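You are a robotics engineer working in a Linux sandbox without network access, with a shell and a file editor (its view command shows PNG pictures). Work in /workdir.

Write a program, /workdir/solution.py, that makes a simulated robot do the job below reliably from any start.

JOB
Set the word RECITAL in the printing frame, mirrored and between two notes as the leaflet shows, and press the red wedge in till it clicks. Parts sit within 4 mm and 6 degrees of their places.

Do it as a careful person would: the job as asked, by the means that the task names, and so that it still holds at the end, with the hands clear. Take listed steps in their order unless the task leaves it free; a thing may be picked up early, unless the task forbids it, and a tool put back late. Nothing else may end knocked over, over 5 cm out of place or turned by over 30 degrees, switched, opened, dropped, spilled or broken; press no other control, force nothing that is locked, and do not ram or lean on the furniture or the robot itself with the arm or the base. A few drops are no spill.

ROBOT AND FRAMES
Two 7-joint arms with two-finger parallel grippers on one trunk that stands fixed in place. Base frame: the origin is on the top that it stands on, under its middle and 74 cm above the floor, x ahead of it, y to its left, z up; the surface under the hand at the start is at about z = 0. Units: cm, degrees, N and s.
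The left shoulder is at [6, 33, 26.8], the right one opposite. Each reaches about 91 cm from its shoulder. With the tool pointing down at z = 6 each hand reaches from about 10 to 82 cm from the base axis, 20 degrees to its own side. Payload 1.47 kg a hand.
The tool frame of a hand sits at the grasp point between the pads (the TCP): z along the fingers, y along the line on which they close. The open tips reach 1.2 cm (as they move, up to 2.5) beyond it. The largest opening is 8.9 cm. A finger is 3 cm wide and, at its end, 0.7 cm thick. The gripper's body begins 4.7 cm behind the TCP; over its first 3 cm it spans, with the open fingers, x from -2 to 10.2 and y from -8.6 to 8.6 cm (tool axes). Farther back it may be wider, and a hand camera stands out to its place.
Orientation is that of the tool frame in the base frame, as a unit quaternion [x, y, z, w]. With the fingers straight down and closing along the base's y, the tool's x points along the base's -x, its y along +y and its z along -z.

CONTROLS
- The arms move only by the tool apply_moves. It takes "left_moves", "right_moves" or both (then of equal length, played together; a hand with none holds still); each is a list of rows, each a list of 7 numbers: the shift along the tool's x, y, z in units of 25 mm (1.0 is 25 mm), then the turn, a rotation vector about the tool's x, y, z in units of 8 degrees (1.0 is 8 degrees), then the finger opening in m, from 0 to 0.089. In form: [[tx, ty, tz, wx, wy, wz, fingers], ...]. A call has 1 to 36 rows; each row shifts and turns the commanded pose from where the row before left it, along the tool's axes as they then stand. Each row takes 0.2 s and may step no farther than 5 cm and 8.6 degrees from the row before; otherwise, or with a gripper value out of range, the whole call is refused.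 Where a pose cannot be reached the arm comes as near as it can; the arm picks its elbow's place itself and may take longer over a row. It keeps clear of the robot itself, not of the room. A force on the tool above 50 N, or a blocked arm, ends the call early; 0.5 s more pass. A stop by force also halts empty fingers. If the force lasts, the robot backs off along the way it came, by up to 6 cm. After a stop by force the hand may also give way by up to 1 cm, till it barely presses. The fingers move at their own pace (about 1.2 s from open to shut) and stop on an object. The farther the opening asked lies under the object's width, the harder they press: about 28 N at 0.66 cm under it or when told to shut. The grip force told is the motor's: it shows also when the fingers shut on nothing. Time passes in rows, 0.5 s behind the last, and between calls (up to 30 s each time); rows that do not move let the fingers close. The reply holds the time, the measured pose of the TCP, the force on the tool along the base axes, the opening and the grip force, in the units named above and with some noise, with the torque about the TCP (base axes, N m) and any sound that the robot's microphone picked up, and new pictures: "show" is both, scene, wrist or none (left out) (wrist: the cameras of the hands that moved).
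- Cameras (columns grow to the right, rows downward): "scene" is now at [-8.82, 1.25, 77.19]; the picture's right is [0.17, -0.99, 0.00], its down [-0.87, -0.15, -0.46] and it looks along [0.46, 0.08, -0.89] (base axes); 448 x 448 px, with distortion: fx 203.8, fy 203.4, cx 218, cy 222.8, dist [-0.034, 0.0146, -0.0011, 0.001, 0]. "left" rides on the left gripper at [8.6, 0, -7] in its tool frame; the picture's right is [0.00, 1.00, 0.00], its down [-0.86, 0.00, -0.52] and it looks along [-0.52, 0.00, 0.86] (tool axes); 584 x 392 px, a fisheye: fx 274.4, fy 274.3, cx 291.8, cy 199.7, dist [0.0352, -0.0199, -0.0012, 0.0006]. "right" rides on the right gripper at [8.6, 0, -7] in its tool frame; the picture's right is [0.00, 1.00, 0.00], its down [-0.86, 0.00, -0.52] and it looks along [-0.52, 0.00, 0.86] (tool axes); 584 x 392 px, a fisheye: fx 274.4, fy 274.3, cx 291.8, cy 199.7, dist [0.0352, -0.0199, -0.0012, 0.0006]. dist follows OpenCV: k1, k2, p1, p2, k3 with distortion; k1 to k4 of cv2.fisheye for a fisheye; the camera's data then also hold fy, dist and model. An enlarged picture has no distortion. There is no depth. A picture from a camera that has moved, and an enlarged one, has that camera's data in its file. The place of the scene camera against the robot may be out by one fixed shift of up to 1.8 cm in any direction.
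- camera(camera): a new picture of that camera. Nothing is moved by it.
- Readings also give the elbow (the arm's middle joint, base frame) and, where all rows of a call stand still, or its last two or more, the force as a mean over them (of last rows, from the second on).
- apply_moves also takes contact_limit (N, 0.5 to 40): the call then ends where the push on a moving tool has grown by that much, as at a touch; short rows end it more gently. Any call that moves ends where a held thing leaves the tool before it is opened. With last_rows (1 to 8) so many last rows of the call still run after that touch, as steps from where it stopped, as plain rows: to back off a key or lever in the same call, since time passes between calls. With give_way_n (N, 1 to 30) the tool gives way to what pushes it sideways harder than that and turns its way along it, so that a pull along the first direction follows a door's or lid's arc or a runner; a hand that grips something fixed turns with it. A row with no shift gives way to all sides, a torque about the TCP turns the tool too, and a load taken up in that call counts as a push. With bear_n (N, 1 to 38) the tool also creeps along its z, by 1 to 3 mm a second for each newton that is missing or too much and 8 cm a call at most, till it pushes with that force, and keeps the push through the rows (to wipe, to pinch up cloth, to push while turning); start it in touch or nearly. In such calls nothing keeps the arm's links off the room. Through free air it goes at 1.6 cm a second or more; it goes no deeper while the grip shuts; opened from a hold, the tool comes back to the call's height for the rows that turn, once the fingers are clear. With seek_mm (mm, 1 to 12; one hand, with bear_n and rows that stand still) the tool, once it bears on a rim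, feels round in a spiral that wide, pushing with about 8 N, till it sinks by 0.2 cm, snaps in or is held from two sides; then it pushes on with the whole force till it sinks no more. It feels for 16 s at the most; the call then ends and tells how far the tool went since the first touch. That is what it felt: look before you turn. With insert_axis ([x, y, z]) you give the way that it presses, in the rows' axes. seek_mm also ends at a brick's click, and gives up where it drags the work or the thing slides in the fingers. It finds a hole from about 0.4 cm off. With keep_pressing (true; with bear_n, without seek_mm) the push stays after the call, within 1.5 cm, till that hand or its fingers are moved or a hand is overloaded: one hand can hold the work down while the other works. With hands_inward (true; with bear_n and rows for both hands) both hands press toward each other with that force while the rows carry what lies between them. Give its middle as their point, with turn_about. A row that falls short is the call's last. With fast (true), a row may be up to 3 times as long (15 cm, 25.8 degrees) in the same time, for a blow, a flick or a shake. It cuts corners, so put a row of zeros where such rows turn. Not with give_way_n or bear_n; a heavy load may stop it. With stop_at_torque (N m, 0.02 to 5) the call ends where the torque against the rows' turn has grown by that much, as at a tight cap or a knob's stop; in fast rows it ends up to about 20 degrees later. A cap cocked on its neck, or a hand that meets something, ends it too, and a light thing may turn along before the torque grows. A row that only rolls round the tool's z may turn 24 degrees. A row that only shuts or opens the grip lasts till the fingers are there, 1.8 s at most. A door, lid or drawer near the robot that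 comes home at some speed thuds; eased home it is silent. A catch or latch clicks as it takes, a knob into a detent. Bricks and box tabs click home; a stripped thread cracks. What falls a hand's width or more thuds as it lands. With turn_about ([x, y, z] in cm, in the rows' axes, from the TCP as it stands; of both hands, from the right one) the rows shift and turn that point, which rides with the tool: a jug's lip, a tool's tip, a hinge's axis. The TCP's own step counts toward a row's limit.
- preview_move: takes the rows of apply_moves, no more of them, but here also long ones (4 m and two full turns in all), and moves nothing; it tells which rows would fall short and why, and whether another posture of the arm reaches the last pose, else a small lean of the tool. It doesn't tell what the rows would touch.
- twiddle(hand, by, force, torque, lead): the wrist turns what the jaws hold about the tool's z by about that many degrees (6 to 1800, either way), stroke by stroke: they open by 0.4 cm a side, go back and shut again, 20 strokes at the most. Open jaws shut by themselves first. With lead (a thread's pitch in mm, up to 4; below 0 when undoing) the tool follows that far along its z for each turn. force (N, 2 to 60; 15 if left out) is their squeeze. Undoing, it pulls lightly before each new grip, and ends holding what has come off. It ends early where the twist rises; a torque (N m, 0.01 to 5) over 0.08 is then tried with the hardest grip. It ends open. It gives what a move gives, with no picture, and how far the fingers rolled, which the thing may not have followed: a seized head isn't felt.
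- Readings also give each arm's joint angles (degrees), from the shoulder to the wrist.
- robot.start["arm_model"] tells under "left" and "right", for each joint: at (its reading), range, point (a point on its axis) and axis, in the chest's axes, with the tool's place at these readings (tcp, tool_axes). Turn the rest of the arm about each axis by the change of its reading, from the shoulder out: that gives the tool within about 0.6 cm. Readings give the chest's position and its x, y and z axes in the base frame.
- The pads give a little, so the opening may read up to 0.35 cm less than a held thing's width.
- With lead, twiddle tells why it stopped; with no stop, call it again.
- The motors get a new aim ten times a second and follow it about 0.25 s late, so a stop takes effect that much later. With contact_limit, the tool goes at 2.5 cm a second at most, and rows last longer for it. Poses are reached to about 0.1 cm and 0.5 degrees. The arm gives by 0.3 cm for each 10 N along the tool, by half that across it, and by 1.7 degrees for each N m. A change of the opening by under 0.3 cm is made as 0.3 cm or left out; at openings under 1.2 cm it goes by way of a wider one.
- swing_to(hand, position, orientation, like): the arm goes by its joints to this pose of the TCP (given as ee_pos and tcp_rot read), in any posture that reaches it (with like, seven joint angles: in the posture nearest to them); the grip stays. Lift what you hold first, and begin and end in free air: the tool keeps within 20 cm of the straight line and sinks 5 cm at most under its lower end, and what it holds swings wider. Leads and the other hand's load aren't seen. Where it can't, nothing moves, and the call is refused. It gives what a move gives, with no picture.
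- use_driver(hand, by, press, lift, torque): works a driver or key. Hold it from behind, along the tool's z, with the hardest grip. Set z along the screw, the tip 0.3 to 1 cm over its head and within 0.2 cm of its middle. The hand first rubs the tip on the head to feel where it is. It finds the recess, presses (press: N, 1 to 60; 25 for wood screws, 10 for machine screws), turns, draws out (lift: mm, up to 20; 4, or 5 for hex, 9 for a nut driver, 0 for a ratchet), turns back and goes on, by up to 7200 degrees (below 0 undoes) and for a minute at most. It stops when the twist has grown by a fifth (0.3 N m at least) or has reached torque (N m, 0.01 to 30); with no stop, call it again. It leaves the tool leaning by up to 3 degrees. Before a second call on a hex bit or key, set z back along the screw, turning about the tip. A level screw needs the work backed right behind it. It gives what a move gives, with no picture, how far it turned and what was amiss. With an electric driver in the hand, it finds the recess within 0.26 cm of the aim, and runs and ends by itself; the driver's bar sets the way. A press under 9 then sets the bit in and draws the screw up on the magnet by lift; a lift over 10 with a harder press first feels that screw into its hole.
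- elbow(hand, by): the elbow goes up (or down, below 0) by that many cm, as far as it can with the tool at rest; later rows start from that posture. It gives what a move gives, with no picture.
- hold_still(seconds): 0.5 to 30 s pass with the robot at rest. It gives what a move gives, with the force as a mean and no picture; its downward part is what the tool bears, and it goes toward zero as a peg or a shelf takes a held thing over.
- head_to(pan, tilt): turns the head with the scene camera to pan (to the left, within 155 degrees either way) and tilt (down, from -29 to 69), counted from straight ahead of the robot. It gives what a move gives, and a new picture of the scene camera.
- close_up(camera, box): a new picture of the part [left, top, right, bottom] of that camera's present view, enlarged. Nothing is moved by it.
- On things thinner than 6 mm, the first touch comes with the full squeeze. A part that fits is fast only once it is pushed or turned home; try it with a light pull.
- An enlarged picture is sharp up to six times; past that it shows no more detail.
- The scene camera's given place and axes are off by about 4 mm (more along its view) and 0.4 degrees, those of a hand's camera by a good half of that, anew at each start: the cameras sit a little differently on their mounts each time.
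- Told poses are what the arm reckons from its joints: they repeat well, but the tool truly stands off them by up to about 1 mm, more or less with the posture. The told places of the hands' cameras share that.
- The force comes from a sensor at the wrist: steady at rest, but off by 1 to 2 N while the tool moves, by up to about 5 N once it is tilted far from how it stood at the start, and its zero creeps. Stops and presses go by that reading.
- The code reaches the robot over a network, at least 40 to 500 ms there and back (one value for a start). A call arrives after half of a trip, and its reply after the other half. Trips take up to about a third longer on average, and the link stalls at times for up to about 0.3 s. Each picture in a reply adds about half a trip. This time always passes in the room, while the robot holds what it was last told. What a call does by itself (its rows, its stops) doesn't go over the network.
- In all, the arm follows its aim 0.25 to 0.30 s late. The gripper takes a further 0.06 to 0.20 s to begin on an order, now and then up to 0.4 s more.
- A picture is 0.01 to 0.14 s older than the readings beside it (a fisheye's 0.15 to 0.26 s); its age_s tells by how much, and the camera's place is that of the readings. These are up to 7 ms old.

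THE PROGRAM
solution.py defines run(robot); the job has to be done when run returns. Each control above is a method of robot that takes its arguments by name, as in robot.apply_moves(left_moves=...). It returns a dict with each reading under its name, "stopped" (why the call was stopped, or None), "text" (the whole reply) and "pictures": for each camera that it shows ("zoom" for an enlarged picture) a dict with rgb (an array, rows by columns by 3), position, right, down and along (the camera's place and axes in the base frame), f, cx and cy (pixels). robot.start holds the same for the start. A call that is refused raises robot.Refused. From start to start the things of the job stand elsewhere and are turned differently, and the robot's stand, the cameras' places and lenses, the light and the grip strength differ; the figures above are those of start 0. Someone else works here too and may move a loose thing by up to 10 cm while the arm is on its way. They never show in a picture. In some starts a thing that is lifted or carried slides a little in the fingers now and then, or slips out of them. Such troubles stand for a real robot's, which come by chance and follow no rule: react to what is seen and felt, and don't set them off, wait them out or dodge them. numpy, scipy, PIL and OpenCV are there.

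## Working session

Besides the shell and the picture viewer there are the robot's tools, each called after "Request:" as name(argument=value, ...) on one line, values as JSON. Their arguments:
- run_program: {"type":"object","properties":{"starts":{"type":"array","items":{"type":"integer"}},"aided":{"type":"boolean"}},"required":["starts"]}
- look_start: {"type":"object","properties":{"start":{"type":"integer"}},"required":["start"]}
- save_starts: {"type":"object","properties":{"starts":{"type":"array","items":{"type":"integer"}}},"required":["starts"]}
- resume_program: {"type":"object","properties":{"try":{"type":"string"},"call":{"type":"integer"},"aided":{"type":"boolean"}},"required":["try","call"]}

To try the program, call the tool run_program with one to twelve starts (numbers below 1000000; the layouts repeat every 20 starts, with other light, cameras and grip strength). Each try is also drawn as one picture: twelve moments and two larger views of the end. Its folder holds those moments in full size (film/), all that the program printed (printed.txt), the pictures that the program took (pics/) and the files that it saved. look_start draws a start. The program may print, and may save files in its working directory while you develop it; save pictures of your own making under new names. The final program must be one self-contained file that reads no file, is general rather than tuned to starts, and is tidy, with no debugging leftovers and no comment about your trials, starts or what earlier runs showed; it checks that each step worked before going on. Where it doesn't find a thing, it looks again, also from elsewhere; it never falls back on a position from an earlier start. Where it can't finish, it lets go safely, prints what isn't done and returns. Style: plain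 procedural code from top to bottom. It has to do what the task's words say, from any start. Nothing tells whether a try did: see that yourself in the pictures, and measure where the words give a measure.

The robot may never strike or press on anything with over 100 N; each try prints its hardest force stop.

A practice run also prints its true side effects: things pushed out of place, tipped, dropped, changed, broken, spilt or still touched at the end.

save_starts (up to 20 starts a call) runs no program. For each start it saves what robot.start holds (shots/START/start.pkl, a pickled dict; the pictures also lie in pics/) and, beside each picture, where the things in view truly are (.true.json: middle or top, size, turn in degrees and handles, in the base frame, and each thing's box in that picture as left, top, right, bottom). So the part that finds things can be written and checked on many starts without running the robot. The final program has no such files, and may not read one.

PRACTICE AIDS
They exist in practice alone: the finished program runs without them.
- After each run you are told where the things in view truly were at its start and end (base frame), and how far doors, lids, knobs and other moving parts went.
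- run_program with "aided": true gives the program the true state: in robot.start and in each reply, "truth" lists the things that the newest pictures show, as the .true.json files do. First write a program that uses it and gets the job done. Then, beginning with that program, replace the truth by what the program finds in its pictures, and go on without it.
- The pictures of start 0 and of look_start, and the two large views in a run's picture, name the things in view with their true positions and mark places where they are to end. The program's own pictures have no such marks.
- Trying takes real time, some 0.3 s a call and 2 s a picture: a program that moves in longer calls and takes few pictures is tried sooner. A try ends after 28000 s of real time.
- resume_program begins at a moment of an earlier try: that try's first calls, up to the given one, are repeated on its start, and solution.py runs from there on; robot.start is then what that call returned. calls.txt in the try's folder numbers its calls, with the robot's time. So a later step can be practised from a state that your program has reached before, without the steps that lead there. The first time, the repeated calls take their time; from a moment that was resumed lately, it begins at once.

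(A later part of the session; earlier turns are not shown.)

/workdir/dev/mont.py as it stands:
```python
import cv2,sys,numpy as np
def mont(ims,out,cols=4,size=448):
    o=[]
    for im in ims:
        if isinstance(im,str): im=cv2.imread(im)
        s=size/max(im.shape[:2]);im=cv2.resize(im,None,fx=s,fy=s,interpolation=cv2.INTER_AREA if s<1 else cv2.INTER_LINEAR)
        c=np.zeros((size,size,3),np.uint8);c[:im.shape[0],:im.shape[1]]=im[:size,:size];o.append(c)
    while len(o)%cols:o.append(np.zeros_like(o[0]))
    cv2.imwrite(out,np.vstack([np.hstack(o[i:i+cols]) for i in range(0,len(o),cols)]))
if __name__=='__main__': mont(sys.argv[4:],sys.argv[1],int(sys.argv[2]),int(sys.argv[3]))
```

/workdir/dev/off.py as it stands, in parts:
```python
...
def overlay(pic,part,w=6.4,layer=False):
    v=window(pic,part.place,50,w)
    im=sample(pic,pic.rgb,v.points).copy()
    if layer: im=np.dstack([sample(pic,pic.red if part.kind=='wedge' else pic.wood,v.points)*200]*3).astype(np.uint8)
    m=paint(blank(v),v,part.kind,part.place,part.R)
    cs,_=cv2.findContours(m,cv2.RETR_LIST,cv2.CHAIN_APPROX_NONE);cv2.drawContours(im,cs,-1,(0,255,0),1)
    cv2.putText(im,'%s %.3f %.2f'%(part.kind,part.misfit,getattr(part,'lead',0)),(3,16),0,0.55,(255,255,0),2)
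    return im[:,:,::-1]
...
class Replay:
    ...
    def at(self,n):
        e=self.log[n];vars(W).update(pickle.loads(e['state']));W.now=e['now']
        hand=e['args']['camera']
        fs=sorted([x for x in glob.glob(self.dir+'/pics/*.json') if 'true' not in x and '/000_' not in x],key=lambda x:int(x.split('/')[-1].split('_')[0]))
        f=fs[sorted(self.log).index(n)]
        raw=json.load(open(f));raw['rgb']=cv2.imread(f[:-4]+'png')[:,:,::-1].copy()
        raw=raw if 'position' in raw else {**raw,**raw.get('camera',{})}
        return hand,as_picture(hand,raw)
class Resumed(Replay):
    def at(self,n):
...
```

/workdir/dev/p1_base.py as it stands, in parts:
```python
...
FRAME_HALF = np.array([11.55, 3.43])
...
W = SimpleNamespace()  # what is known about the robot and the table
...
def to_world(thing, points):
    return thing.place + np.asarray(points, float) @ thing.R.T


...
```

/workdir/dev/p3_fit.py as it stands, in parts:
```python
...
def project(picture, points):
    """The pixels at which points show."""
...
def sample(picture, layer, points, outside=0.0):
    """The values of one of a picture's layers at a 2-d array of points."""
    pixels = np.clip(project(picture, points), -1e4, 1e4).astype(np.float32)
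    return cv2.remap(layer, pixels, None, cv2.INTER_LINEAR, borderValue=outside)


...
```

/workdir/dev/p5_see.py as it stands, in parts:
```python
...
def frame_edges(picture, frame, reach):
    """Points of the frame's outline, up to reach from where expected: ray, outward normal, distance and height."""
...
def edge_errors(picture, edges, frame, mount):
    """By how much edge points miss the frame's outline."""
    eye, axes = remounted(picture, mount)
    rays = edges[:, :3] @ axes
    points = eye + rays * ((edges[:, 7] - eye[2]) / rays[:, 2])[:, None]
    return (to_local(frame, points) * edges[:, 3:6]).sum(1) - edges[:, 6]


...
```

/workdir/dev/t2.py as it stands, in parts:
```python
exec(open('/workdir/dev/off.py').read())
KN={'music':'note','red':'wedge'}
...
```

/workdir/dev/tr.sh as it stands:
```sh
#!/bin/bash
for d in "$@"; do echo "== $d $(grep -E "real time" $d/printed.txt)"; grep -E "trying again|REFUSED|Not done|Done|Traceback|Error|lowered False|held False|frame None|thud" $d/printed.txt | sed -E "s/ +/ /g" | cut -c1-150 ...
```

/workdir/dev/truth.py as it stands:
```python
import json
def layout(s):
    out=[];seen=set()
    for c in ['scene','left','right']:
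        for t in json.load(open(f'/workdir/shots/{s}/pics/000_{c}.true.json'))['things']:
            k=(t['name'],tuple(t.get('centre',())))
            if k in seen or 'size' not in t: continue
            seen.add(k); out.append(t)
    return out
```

```bash
cd /workdir; dev/tr.sh runs/014_start* | cut -c1-140; grep -n -E "E " runs/014_start3/printed.txt | head -24 | cut -c1-200
```

```text
== runs/014_start15 [527 832] real time 821
      1 setting the A: the fingers did not close on it; trying again
      1 setting the I: it has slipped out; trying again
      1 Done: the row is set and the wedge has clicked.
== runs/014_start3 [321 464] real time 498
      1 setting the A: the arm was stopped on its way: stopped (right hand): the held thing left the tool; the commanded pose is now the mea
      1 setting the E: the arm was stopped on its way: stopped (right hand): the held thing left the tool; the commanded pose is now the mea
     19 setting the E: it offers no grip; trying again
      1 Not done: setting the E did not succeed. Still to set: ['E', 'R', 'note', 'wedge']. The wedge has clicked: False.
== runs/014_start4 [395 599] real time 618
      1 Done: the row is set and the wedge has clicked.
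== runs/014_start5 [502 775] real time 772
      1 [145 229] REFUSED swing_to it found no way there; nothing moved [ 73.98 15.95 11.18 124.99 55.87 32.22 75. ]
      1 [148 232] REFUSED swing_to it found no way there; nothing moved [ 73.98 15.95 11.18 124.99 55.87 32.22 75. ]
      1 [151 237] REFUSED swing_to it found no way there; nothing moved [ 73.98 15.95 11.18 124.99 55.87 32.22 75. ]
      1 setting the T: the arm found no way; trying again
      2 setting the E: the arm does not get there from this posture; trying again
      1 Done: the row is set and the wedge has clicked.
== runs/014_start6 [531 907] real time 971
      1 setting the E: the fingers did not close on it; trying again
     19 setting the E: the frame had to be measured anew; trying again
      1 Not done: setting the E did not succeed. Still to set: ['E', 'R', 'note', 'wedge']. The wedge has clicked: False.
== runs/014_start7 [484 874] real time 825
      1 [404 745] frame None TRUE [25.7, -8.8, 0.8] yaw -1.0 tilt 0
      1 checking the row: the frame had to be measured anew; trying again
      1 [437 795] frame None TRUE [25.7, -8.8, 0.8] yaw -1.0 tilt 0
      1 checking the row: the frame had to be measured anew; trying again
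      1 [470 845] frame None TRUE [25.7, -8.8, 0.8] yaw -1.0 tilt 0
      1 checking the row: the frame had to be measured anew; trying again
      1 Not done: checking the row did not succeed. Still to set: []. The wedge has clicked: True.
== runs/014_start8 [716 1202] real time 1147
      2 setting the L: the arm was stopped on its way: stopped (right hand): the held thing left the tool; the commanded pose is now the mea
      1 setting the A: the arm was stopped on its way: stopped (left hand): the held thing left the tool; the commanded pose is now the meas
      1 setting the A: it met something on its way down; trying again
      1 setting the E: the arm was stopped on its way: stopped (left hand): the held thing left the tool; the commanded pose is now the meas
      1 setting the E: it has slipped out; trying again
      1 setting the E: the arm was stopped on its way: stopped (right hand): the held thing left the tool; the commanded pose is now the mea
      1 Done: the row is set and the wedge has clicked.
== runs/014_start9 [468 759] real time 744
      1 setting the T: the arm does not get there from this posture; trying again
      1 [146 245] REFUSED swing_to it found no way there; nothing moved [ 72.51 35.58 5.98 92.42 9.84 37.19 -39. ]
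      1 [149 249] REFUSED swing_to it found no way there; nothing moved [ 72.51 35.58 5.98 92.42 9.84 37.19 -39. ]
      1 [152 254] REFUSED swing_to it found no way there; nothing moved [ 72.51 35.58 5.98 92.42 9.84 37.19 -39. ]
      1 setting the T: the arm found no way; trying again
      1 [165 276] REFUSED swing_to it found no way there; nothing moved [ 52.63 39.59 30.4 92.34 -14.45 37.64 -24. ]
      1 [168 280] REFUSED swing_to it found no way there; nothing moved [ 52.63 39.59 30.4 92.34 -14.45 37.64 -24. ]
      1 [171 284] REFUSED swing_to it found no way there; nothing moved [ 52.63 39.59 30.4 92.34 -14.45 37.64 -24. ]
      1 setting the T: the arm found no way; trying again
      1 [424 707] lowered False [-0.04 0.06 5.64] z 11.25 [0.0, 0.2, -0.4]
      1 Done: the row is set and the wedge has clicked.
2:[13 21] examine l [15.8  19.12  1.8 ] d42 -> T [15.86 19.58  1.15] yaw -175.1 rest 0 lean 0.0 misfit 0.004 lead 1.08 TRUE [16.3, 19.6, 1.2] yaw -175.0 tilt 0
3:[14 21] examine l [ 21.   -40.88   1.8 ] d60 -> E [ 21.24 -41.41   1.1 ] yaw 11.8 rest 2 lean 0.0 misfit 0.015 lead 0.05 TRUE [21.5, -41.0, 1.1] yaw 11.0 tilt 90
4:[15 21] examine l [ 22.2  -26.08   1.8 ] d49 -> C [ 22.4  -26.16   1.75] yaw -80.0 rest 0 lean 0.0 misfit 0.005 lead 0.91 TRUE [22.8, -25.8, 1.8] yaw -80.0 tilt 0
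5:[16 21] examine l [25.2  15.92  1.8 ] d40 -> A [25.31 16.07  1.75] yaw 64.6 rest 0 lean 0.0 misfit 0.003 lead 2.49 TRUE [25.7, 16.1, 1.8] yaw 65.0 tilt 0
6:[17 21] examine l [31.2  30.52  1.8 ] d46 -> note [31.57 31.48  0.85] yaw 78.0 rest 1 lean 0.0 misfit 0.006 lead 0.04 TRUE [32.0, 31.5, 0.9] yaw 78.0 tilt 90
7:[18 21] examine l [ 32.8  -21.28   1.8 ] d47 -> L [ 32.79 -21.09   2.17] yaw -48.6 rest 0 lean 14.9 misfit 0.013 lead 0.53 TRUE [33.3, -21.1, 1.5] yaw -49.0 tilt 14
8:[19 21] examine l [33.6  15.32  1.8 ] d41 -> F [33.85 15.51  1.75] yaw -95.1 rest 0 lean 0.0 misfit 0.005 lead 1.36 TRUE [34.2, 15.6, 1.8] yaw -95.0 tilt 0
9:[20 21] examine l [37.4  29.32  1.8 ] d47 -> I [37.87 30.01  1.53] yaw 133.1 rest 0 lean 14.1 misfit 0.003 lead 0.80 TRUE [38.3, 30.0, 1.5] yaw 132.0 tilt 14
10:[21 21] examine l [ 38.8  -36.88   1.8 ] d58 -> note [ 39.05 -36.87   1.75] yaw 165.0 rest 0 lean 0.0 misfit 0.004 lead 0.42 TRUE [39.3, -36.5, 1.8] yaw 165.0 tilt 0
11:[22 21] examine l [40.2   9.72  1.8 ] d41 -> R [40.5  10.05  1.75] yaw 100.2 rest 0 lean 0.0 misfit 0.011 lead 1.18 TRUE [40.8, 10.2, 1.8] yaw 101.0 tilt 0
12:[23 21] examine l [ 28.8  -34.68   1.8 ] d55 -> wedge [ 28.97 -34.84   1.4 ] yaw -14.2 rest 2 lean 0.0 misfit 0.001 lead 0.08 TRUE [29.3, -34.5, 1.4] yaw 166.0 tilt 90
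13:[35 54] frame (array([25.09, -4.13]), '24.42') [ 0.11  0.16  0.31  0.13 -0.11 -0.02] TRUE [25.1, -4.1, 0.8] yaw 24.0 tilt 0
14:[47 71] frame (array([25.12, -4.14]), '24.39') [ 0.09  0.06  0.11  0.09 -0.   -0.  ] TRUE [25.1, -4.1, 0.8] yaw 24.0 tilt 0
16:[52 77] examine r [ 39.05 -36.87   1.6 ] d10 -> note [ 39.22 -36.49   1.75] yaw 165.2 rest 0 lean 0.0 misfit 0.001 lead 0.93 TRUE [39.3, -36.5, 1.8] yaw 165.0 tilt 0
18:[61 93] frame (array([25.15, -4.09]), '24.44')  TRUE [25.1, -4.1, 0.8] yaw 24.0 tilt 0
19:[62 93] held True [0.8  0.05 2.45] [ 0.    0.28 -0.  ] planned [ 0.85 -0.    2.46] width 3.40 note [16.29 -7.55  8.9 ] yaw 24.4 rest 0 lean 0.4 misfit -1.000 lead 0.00 TRUE [16.2, -7.6, 9.0] yaw 24
21:[70 105] in slot (array([-0.01,  0.05,  0.02]), array([ 0.24, -0.  ,  0.36])) note [16.22 -7.55  1.9 ] yaw 24.8 rest 0 lean 0.2 misfit 0.001 lead 0.00 TRUE [16.3, -7.6, 1.9] yaw 25.0 tilt 0
23:[74 109] examine r [ 32.8  -21.13   2.02] d9 -> L [ 33.37 -21.17   1.56] yaw -48.1 rest 0 lean 14.5 misfit 0.008 lead 0.72 TRUE [33.3, -21.1, 1.5] yaw -49.0 tilt 14
25:[82 123] frame (array([25.13, -4.11]), '24.50')  TRUE [25.1, -4.1, 0.8] yaw 24.0 tilt 0
26:[83 123] held True [0.71 0.05 2.42] [0.   0.56 0.  ] planned [ 0.7  -0.    2.46] width 3.40 L [17.91 -6.77  8.95] yaw 24.5 rest 0 lean 0.6 misfit -1.000 lead 0.00 TRUE [17.9, -6.8, 8.9] yaw 24.0 ti
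29:[91 134] in slot (array([0.02, 0.06, 0.04]), array([0.51, 1.28, 0.31])) L [17.94 -6.77  1.92] yaw 24.8 rest 0 lean 1.4 misfit 0.003 lead 0.00 TRUE [18.0, -6.8, 1.9] yaw 25.0 tilt 0
31:[96 141] examine r [25.31 16.07  1.6 ] d10 -> A [25.73 16.06  1.75] yaw 64.6 rest 0 lean 0.0 misfit 0.001 lead 2.41 TRUE [25.7, 16.1, 1.8] yaw 65.0 tilt 0
35:[107 159] examine r [25.4   9.52  1.8 ] d27 -> A [25.02  9.68  2.03] yaw 82.2 rest 4 lean 15.7 misfit 0.002 lead 1.07 TRUE [24.9, 9.6, 2.0] yaw 82.0 tilt 90
38:[113 167] examine r [25.17  9.66  2.03] d9 -> A [24.92  9.66  2.02] yaw 82.4 rest 4 lean 15.9 misfit 0.002 lead 1.83 TRUE [24.9, 9.6, 2.0] yaw 82.0 tilt 90
```

```bash
cd /workdir && grep -n -E "plan E|setting the E" runs/014_start3/printed.txt | head -3; awk 'NR>=72 && NR<=100' runs/014_start3/printed.txt | cut -c1-220; sed -n 1,3p runs/014_start3/calls.txt; grep -E "^ *(2[5-7][0-9]) " runs/014_start3/calls.txt | cut -c1-200
```

```text
82:[260 390] plan E ('right', 'rest1', 'cost 7.7 tilt -18', array([ -9., -37.,  -8., 168., -13.,  66., -18.]))
84:[264 396] plan E ('right', 'rest1', 'cost 6.9 tilt -18', array([ -9., -37.,  -8., 168., -13.,  66., -18.]))
86:setting the E: the arm was stopped on its way: stopped (right hand): the held thing left the tool; the commanded pose is now the measured one; trying again
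[225 334] examine l [ 22.4  -26.16   1.6 ] d10 -> C [ 22.66 -25.79   1.75] yaw -80.0 rest 0 lean 0.0 misfit 0.001 lead 1.37 TRUE [22.8, -25.8, 1.8] yaw -80.0 tilt 0
[225 334] plan C ('left', 'set', 'cost 11.5 tilt 0', array([69., 35.,  7., 88., -5., 57., -3.]))
[234 349] frame (array([25.14, -4.09]), '24.45')  TRUE [25.1, -4.1, 0.8] yaw 24.0 tilt 0
[235 349] held True [-0.55  0.05  2.4 ] [-0.   -0.13 -0.  ] planned [-0.55 -0.    2.46] width 3.40 C [25.9  -3.25  8.94] yaw 24.4 rest 0 lean 0.1 misfit -1.000 lead 0.00 TRUE [26.0, -3.2, 8.9] yaw 25.0 tilt 0
[239 356] lowered True [ 0.34 -0.03 -0.  ] z 4.13 [-0.9, 0.0, 1.5]
[243 360] in slot (array([-0.01, -0.09,  0.11]), array([-0.3 ,  0.35, -0.1 ])) C [25.92 -3.28  1.99] yaw 24.4 rest 0 lean 0.5 misfit 0.004 lead 0.00 TRUE [25.9, -3.2, 1.9] yaw 24.0 tilt 0
[250 370] examine r [ 21.1  -41.44   1.1 ] d12 -> E [ 21.43 -41.06   1.1 ] yaw -169.3 rest 1 lean 0.0 misfit 0.001 lead 0.07 TRUE [21.5, -41.0, 1.1] yaw 11.0 tilt 90
[253 375] examine r [ 21.57 -41.04   1.1 ] d12 -> E [ 21.56 -41.     1.1 ] yaw -169.2 rest 1 lean 0.0 misfit 0.004 lead 0.06 TRUE [21.5, -41.0, 1.1] yaw 11.0 tilt 90
[257 384] examine r [ 21.71 -40.98   1.1 ] d12 -> E [ 21.5  -40.94   1.1 ] yaw -169.3 rest 1 lean 0.0 misfit 0.002 lead 0.15 TRUE [21.5, -41.0, 1.1] yaw 11.0 tilt 90
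[260 390] examine r [ 21.65 -40.91   1.1 ] d12 -> E [ 21.45 -40.96   1.1 ] yaw -169.2 rest 1 lean 0.0 misfit 0.004 lead 0.09 TRUE [21.5, -41.0, 1.1] yaw 11.0 tilt 90
[260 390] plan E ('right', 'rest1', 'cost 7.7 tilt -18', array([ -9., -37.,  -8., 168., -13.,  66., -18.]))
[264 396] examine r [ 21.59 -40.94   1.1 ] d10 -> E [ 21.48 -41.05   1.1 ] yaw -169.4 rest 1 lean 0.0 misfit 0.001 lead 0.08 TRUE [21.5, -41.0, 1.1] yaw 11.0 tilt 90
[264 396] plan E ('right', 'rest1', 'cost 6.9 tilt -18', array([ -9., -37.,  -8., 168., -13.,  66., -18.]))
[270 407]   stopped swing_to (right hand): the held thing left the tool; the commanded pose is now the measured [34.79, -17.58, 11.06] [0.0, 0.0, 0.9]
setting the E: the arm was stopped on its way: stopped (right hand): the held thing left the tool; the commanded pose is now the measured one; trying again
[277 418] examine l [ 49.4  -19.68   1.8 ] d35 -> E [ 49.74 -19.64   1.1 ] yaw -164.1 rest 1 lean 0.0 misfit 0.004 lead 0.52 TRUE [49.8, -19.7, 1.1] yaw 17.0 tilt 90
[277 418] plan E None
setting the E: it offers no grip; trying again
[284 429] examine r [ 49.6  -19.88   1.8 ] d26 -> E [ 49.83 -19.72   1.1 ] yaw -164.2 rest 1 lean 0.0 misfit 0.004 lead 0.32 TRUE [49.8, -19.7, 1.1] yaw 17.0 tilt 90
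[284 429] plan E None
setting the E: it offers no grip; trying again
[286 429] examine r [ 49.6  -19.88   1.8 ] d26 -> E [ 49.83 -19.72   1.1 ] yaw -164.1 rest 1 lean 0.0 misfit 0.004 lead 0.33 TRUE [49.8, -19.7, 1.1] yaw 17.0 tilt 90
[286 429] plan E None
setting the E: it offers no grip; trying again
[288 429] examine r [ 49.6  -19.88   1.8 ] d26 -> E [ 49.83 -19.71   1.1 ] yaw -164.1 rest 1 lean 0.0 misfit 0.003 lead 0.33 TRUE [49.8, -19.7, 1.1] yaw 17.0 tilt 90
[288 429] plan E None
setting the E: it offers no grip; trying again
[290 429] examine r [ 49.6  -19.88   1.8 ] d26 -> E [ 49.83 -19.72   1.1 ] yaw -164.2 rest 1 lean 0.0 misfit 0.003 lead 0.33 TRUE [49.8, -19.7, 1.1] yaw 17.0 tilt 90
[290 429] plan E None
1 1.3 s apply_moves
2 2.9 s apply_moves
3 4.4 s apply_moves
250 369.7 s close_up
251 373.8 s swing_to
252 374.9 s hold_still
253 374.9 s close_up
254 379.8 s swing_to
255 383.4 s swing_to
256 384.5 s hold_still
257 384.6 s close_up
258 388.5 s swing_to
259 389.5 s hold_still
260 389.6 s close_up
261 392.3 s apply_moves
262 394.4 s swing_to
263 395.5 s hold_still
264 395.6 s close_up
265 398.0 s apply_moves
266 398.1 s preview_move
267 402.7 s apply_moves
268 404.1 s apply_moves
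269 406.6 s apply_moves
270 408.8 s swing_to
271 410.3 s apply_moves
272 412.0 s swing_to
273 413.0 s hold_still
274 416.7 s swing_to
275 417.8 s hold_still
276 417.9 s camera
277 418.0 s close_up
278 422.2 s swing_to
279 423.3 s hold_still
```

```bash
cd /workdir && for d in runs/013_start* runs/014_start*; do echo == $d; grep -B1 -A3 -E "stopped.*left the tool" $d/printed.txt | grep -v "^setting" | sed -E 's/array//; s/ +/ /g; s/the held thing left the tool; the commanded pose is now the( measured)?/DROP/; s/misfit.*TRUE/TRUE/' | cut -c1-150; done
```

```text
== runs/013_start1
[59 83] plan note ('right', 'set', 'cost 11.2 tilt 0', ([ 10., -36., 2., 169., 2., 47., 120.]))
[64 90] stopped apply_moves in row 8 (right hand): DROP [30.4, -27.66, 11.26] [-0.2, 0.0, -0.2]
[69 96] examine r [ 31.4 -28.6 1.8] d26 -> note [ 31.53 -28.44 1.45] yaw -132.0 rest 1 lean 0.0 TRUE [31.5, -28.6, 1.5] yaw -97.0 tilt 90
[70 96] examine r [ 44.6 -60.2 1.8] d43 -> None
== runs/013_start2
== runs/013_start3
[123 176] plan T ('right', 'set', 'cost 10.8 tilt 0', ([ 60., 21., 21., 111., -10., 50., -99.]))
[129 187] stopped swing_to (right hand): DROP [19.78, 11.38, 12.38] [0.9, 0.6, 0.6]
[134 193] examine r [13.8 15.74 1.8 ] d25 -> T [14.27 16.07 1.15] yaw 99.8 rest 0 lean 0.0 TRUE [14.3, 16.0, 1.2] yaw 99.0 tilt 0
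[134 193] plan T ('right', 'set', 'cost 13.2 tilt 0', ([ 76., 14., 5., 119., -2., 46., 162.]))
[138 202] examine r [14.27 16.07 1. ] d10 -> T [14.18 16.02 1.15] yaw 99.6 rest 0 lean 0.0 TRUE [14.3, 16.0, 1.2] yaw 99.0 tilt 0
== runs/013_start6
== runs/014_start15
[220 365] plan I ('right', 'rest0', 'cost 6.9 tilt -30', ([ 2., -12., 13., 154., 52., 42., 63.]))
[231 385] stopped apply_moves in row 4 (right hand): DROP [39.19, -18.04, 7.94] [-0.2, 0.0, 0.4]
[238 393] examine r [ 37.6 -17.51 1.8 ] d26 -> I [ 38.03 -17.43 1.2 ] yaw -64.7 rest 1 lean 0.0 TRUE [38.0, -17.5, 1.2] yaw -66.0 tilt 90
[239 393] examine r [ 55. -10.31 1.8 ] d37 -> None
== runs/014_start3
[96 141] plan A ('right', 'set', 'cost 8.1 tilt 0', ([ 52., 20., 17., 112., -8., 49., 9.]))
[102 151] stopped swing_to (right hand): DROP [23.45, 6.75, 12.83] [-0.3, 0.3, 0.5]
[107 159] examine r [25.4 9.52 1.8 ] d27 -> A [25.02 9.68 2.03] yaw 82.2 rest 4 lean 15.7 TRUE [24.9, 9.6, 2.0] yaw 82.0 tilt 90
[108 159] examine r [ 60.6 -56.48 1.8 ] d83 -> None
[108 159] plan A ('right', 'rest0', 'cost 11.5 tilt -30', ([ 77., 0., -3., 144., -63., 32., -39.]))
--
[264 396] plan E ('right', 'rest1', 'cost 6.9 tilt -18', ([ -9., -37., -8., 168., -13., 66., -18.]))
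[270 407] stopped swing_to (right hand): DROP [34.79, -17.58, 11.06] [0.0, 0.0, 0.9]
[277 418] examine l [ 49.4 -19.68 1.8 ] d35 -> E [ 49.74 -19.64 1.1 ] yaw -164.1 rest 1 lean 0.0 TRUE [49.8, -19.7, 1.1] yaw 17.0 tilt 90
[277 418] plan E None
== runs/014_start4
== runs/014_start5
== runs/014_start6
== runs/014_start7
== runs/014_start8
[77 122] plan L ('right', 'set', 'cost 9.5 tilt 0', ([ 45., 3., 6., 134., -0., 43., 156.]))
[84 136] stopped swing_to (right hand): DROP [26.39, 25.49, 11.34] [-0.4, -0.2, -0.2]
[93 151] examine l [18.2 28.6 1.8] d27 -> L [18.56 28.73 1. ] yaw -19.5 rest 1 lean 0.0 TRUE [18.6, 28.6, 1.0] yaw 5.0 tilt 90
[102 168] examine r [18.41 28.78 1. ] d12 -> L [18.45 28.55 1. ] yaw -19.4 rest 1 lean 0.0 TRUE [18.6, 28.6, 1.0] yaw 5.0 tilt 90
[102 168] plan L ('left', 'rest0', 'cost 6.8 tilt -35', ([ 19., -22., 0., 161., 0., 76., -0.]))
--
[132 220] plan L ('right', 'set', 'cost 9.6 tilt 0', ([ 53., 30., 8., 95., -5., 55., 153.]))
[138 232] stopped swing_to (right hand): DROP [31.96, 21.64, 11.07] [-0.2, 0.7, -0.2]
[146 246] examine l [34.2 24.6 1.8] d28 -> L [34.81 24.84 1.15] yaw -122.2 rest 0 lean 0.0 TRUE [34.8, 24.7, 1.2] yaw -122.0 tilt 0
[146 246] plan L ('right', 'set', 'cost 9.9 tilt 0', ([58., 40., 8., 80., -6., 61., 9.]))
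[152 258] examine r [34.81 24.84 1. ] d10 -> L [34.73 24.71 1.15] yaw -121.9 rest 0 lean 0.0 TRUE [34.8, 24.7, 1.2] yaw -122.0 tilt 0
--
[183 310] frame (([25.82, 19.95]), '-88.18') TRUE [26.0, 19.0, 0.8] yaw -88.0 tilt 0
[191 321] stopped swing_to (left hand): DROP [25.48, 21.53, 12.98] [0.0, 0.1, 0.1]
[197 333] examine l [34.4 24.8 1.8] d32 -> A [34.5 24.98 1.4 ] yaw -146.2 rest 1 lean 0.0 TRUE [34.5, 24.9, 1.4] yaw 28.0 tilt 90
[197 333] plan A ('right', 'rest0', 'cost 9.9 tilt -30', ([ 45., 30., 23., 107., -59., 31., -102.]))
[205 350] examine r [34.62 25.06 1.4 ] d9 -> A [34.31 24.88 1.4 ] yaw -146.1 rest 1 lean 0.0 TRUE [34.5, 24.9, 1.4] yaw 28.0 tilt 90
--
[351 588] plan E ('left', 'set', 'cost 8.9 tilt 18', ([ 31., 26., 8., 101., 10., 66., -138.]))
[357 599] stopped swing_to (left hand): DROP [36.17, 4.27, 13.96] [-0.3, 0.1, -0.4]
[362 606] examine l [32. 8.8 1.8] d26 -> E [32.16 8.9 1.1 ] yaw -159.6 rest 2 lean 0.0 TRUE [32.2, 8.8, 1.1] yaw -161.0 tilt 90
[362 606] plan E ('right', 'rest2', 'cost 5.6 tilt 0', ([ 40., 14., 19., 121., -6., 46., 42.]))
[368 618] examine r [32.3 8.95 1.1 ] d10 -> E [32.07 8.73 1.1 ] yaw -159.6 rest 2 lean 0.0 TRUE [32.2, 8.8, 1.1] yaw -161.0 tilt 90
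[368 618] plan E ('right', 'rest2', 'cost 4.6 tilt 0', ([ 39., 14., 19., 121., -6., 46., 42.]))
[378 635] stopped apply_moves in row 13 (right hand): the held thing left the tool; the commanded pose is now th [33.99, -10.38, 5.21] [-0.1, -0.7, 0.
[387 651] examine l [34. -9.4 1.8] d27 -> E [33.96 -9.23 1.7 ] yaw 175.2 rest 2 lean 0.0 TRUE [34.0, -9.4, 1.7] yaw -163.0 tilt 90
[387 651] plan E ('left', 'rest0', 'cost 8.4 tilt -30', ([ 62., 10., 2., 131., -52., 34., -78.]))
--
[411 698] plan E ('right', 'set', 'cost 6.7 tilt 0', ([ 51., 29., 10., 98., -6., 54., -27.]))
[417 709] stopped swing_to (right hand): DROP [27.12, 15.32, 11.2] [-0.2, -0.2, -0.7]
[423 717] examine r [39.6 14. 1.8] d33 -> E [40.27 14.15 1.15] yaw -43.4 rest 5 lean 0.0 TRUE [40.1, 14.2, 1.2] yaw 138.0 tilt 180
[426 722] examine r [40.27 14.15 1.3 ] d12 -> E [40.1 14.15 1.15] yaw -42.6 rest 5 lean 0.0 TRUE [40.1, 14.2, 1.2] yaw 138.0 tilt 180
[432 733] examine l [40.1 14.15 1.3 ] d13 -> E [40.09 14.23 1.15] yaw -42.6 rest 5 lean 0.0 TRUE [40.1, 14.2, 1.2] yaw 138.0 tilt 180
== runs/014_start9
```

```bash
cd /workdir && cat > /tmp/f1.py <<'P'
exec(open('/workdir/dev/off.py').read())
ims=[]
for run,s,n in ((14,6,412),(13,1,200),(14,7,404),(14,8,183)):
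    hand,pic=Replay(run,s).at(n)
    e=frame_edges(pic,W.frame,0.9)
    err=edge_errors(pic,e,W.frame,np.zeros(6))
    im=cv2.resize(pic.rgb,None,fx=1.5,fy=1.5)[:,:,::-1].copy()
    pts=pic.place+e[:,:3]@pic.axes
    for p,r in zip(project(pic,pts),err):
        cv2.circle(im,tuple(((p+.5)*1.5).astype(int).tolist()),2,(0,255,0) if abs(r)<0.15 else (0,0,255),-1)
    for nrm in ((1,0),(-1,0),(0,1),(0,-1)):
        m=(e[:,3:5]==nrm).all(1);print(s,nrm,m.sum(),err[m] if m.sum()<35 else np.percentile(err[m],[10,50,90]))
    ims.append(im)
cv2.imwrite('/workdir/v/a.png',np.vstack([np.hstack(ims[:2]),np.hstack(ims[2:])]))
P
python3 /tmp/f1.py
```

```text
6 (1, 0) 14 [0.74 0.74 0.75 0.74 0.74 0.74 0.73 0.73 0.74 0.75 0.75 0.75 0.74 0.73]
6 (-1, 0) 0 []
6 (0, 1) 71 [0.02 0.03 0.04]
6 (0, -1) 93 [-0.03 -0.02  0.42]
1 (1, 0) 0 []
1 (-1, 0) 1 [0.77]
1 (0, 1) 79 [0.   0.01 0.04]
1 (0, -1) 92 [-0.01  0.01  0.48]
7 (1, 0) 30 [0.07 0.07 0.08 0.07 0.07 0.07 0.06 0.05 0.04 0.03 0.04 0.04 0.03 0.04 0.05 0.07 0.06 0.05 0.05 0.04 0.04 0.03 0.04 0.03 0.02 0.04 0.05 0.03 0.03 0.04]
7 (-1, 0) 24 [-0.13 -0.11 -0.13 -0.13 -0.13 -0.13 -0.11 -0.12 -0.16 -0.14 -0.12 -0.11 -0.06 -0.   -0.76 -0.72 -0.11 -0.15 -0.14 -0.11 -0.06 -0.65 -0.66 -0.68]
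7 (0, 1) 102 [0.09 0.12 0.17]
7 (0, -1) 111 [0.41 0.44 0.47]
8 (1, 0) 0 []
8 (-1, 0) 3 [0.81 0.83 0.86]
8 (0, 1) 75 [0.02 0.05 0.09]
8 (0, -1) 86 [-0.05 -0.01  0.38]
```

View /workdir/v/a.png

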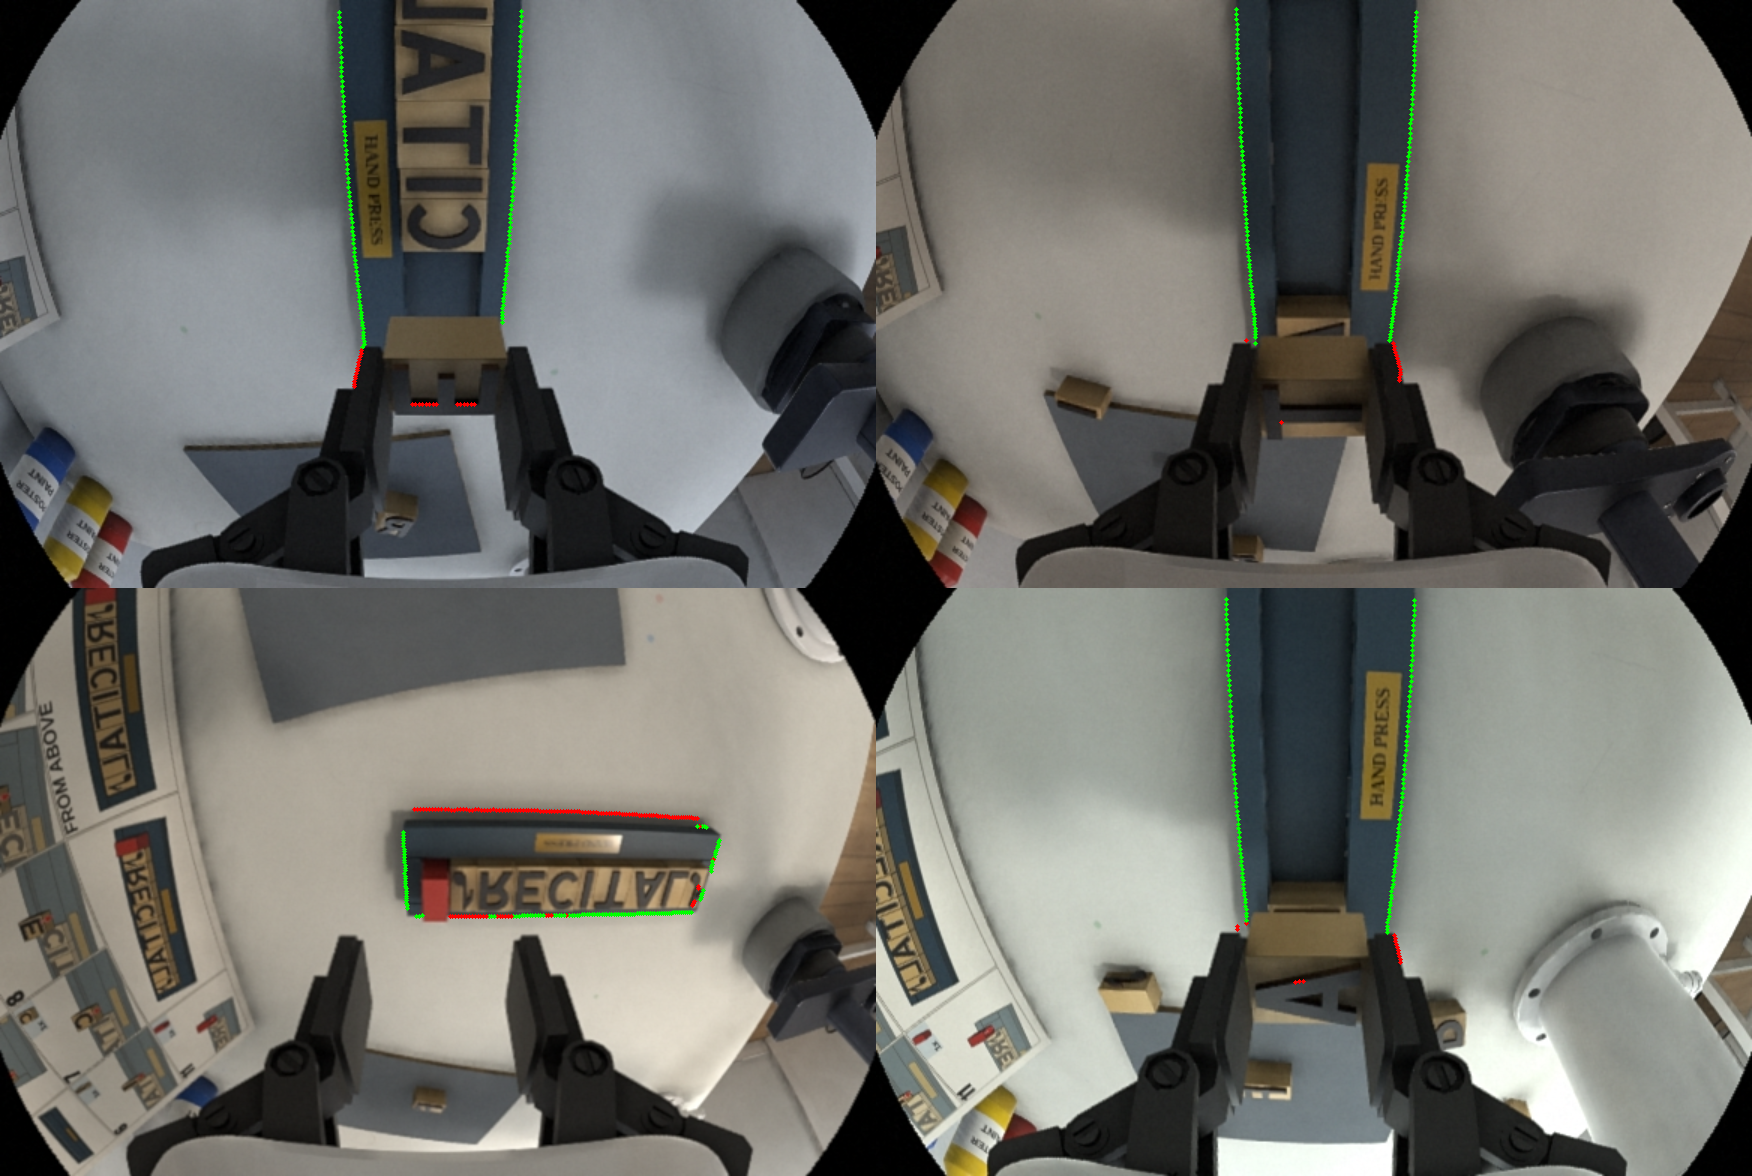

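```bash
cd /workdir && cat > /tmp/f2.py <<'P'
exec(open('/workdir/dev/off.py').read())
hand,pic=Replay(14,7).at(404)
for x in (-8,0,6):
    off=np.arange(-1.2,1.3,0.1)
    pts=to_world(W.frame,np.column_stack([np.full(len(off),x),-FRAME_HALF[1]-off,0*off]))[None]
    print(sample(pic,pic.unblue,pts).round().astype(int)[0])
ims=[]
for run,s,n in ((14,7,464),(14,4,387),(14,4,393),(14,15,508),(14,15,519)):
    hand,pic=Replay(run,s).at(n)
    part=W.row[-1] if n not in (508,519) else W.row[4]
    part.misfit=0
    a=overlay(pic,part);b=overlay(pic,part,layer=True)
    ims.append(np.vstack([a,b]))
cv2.imwrite('/workdir/v/a.png',np.hstack(ims))
P
python3 /tmp/f2.py
```

```text
[ 66  66  65  60  51  36  28  26  28  33  41  50  56  61  67  76  91 110 124 134 141 145 148 151 152]
[161 112  76  54  40  28  23  24  27  35  45  55  61  64  68  78  94 113 129 139 144 146 148 150 153]
[ 29  29  29  27  23  21  22  24  29  41  51  58  62  64  69  79  95 114 128 134 139 142 145 148 151]
```

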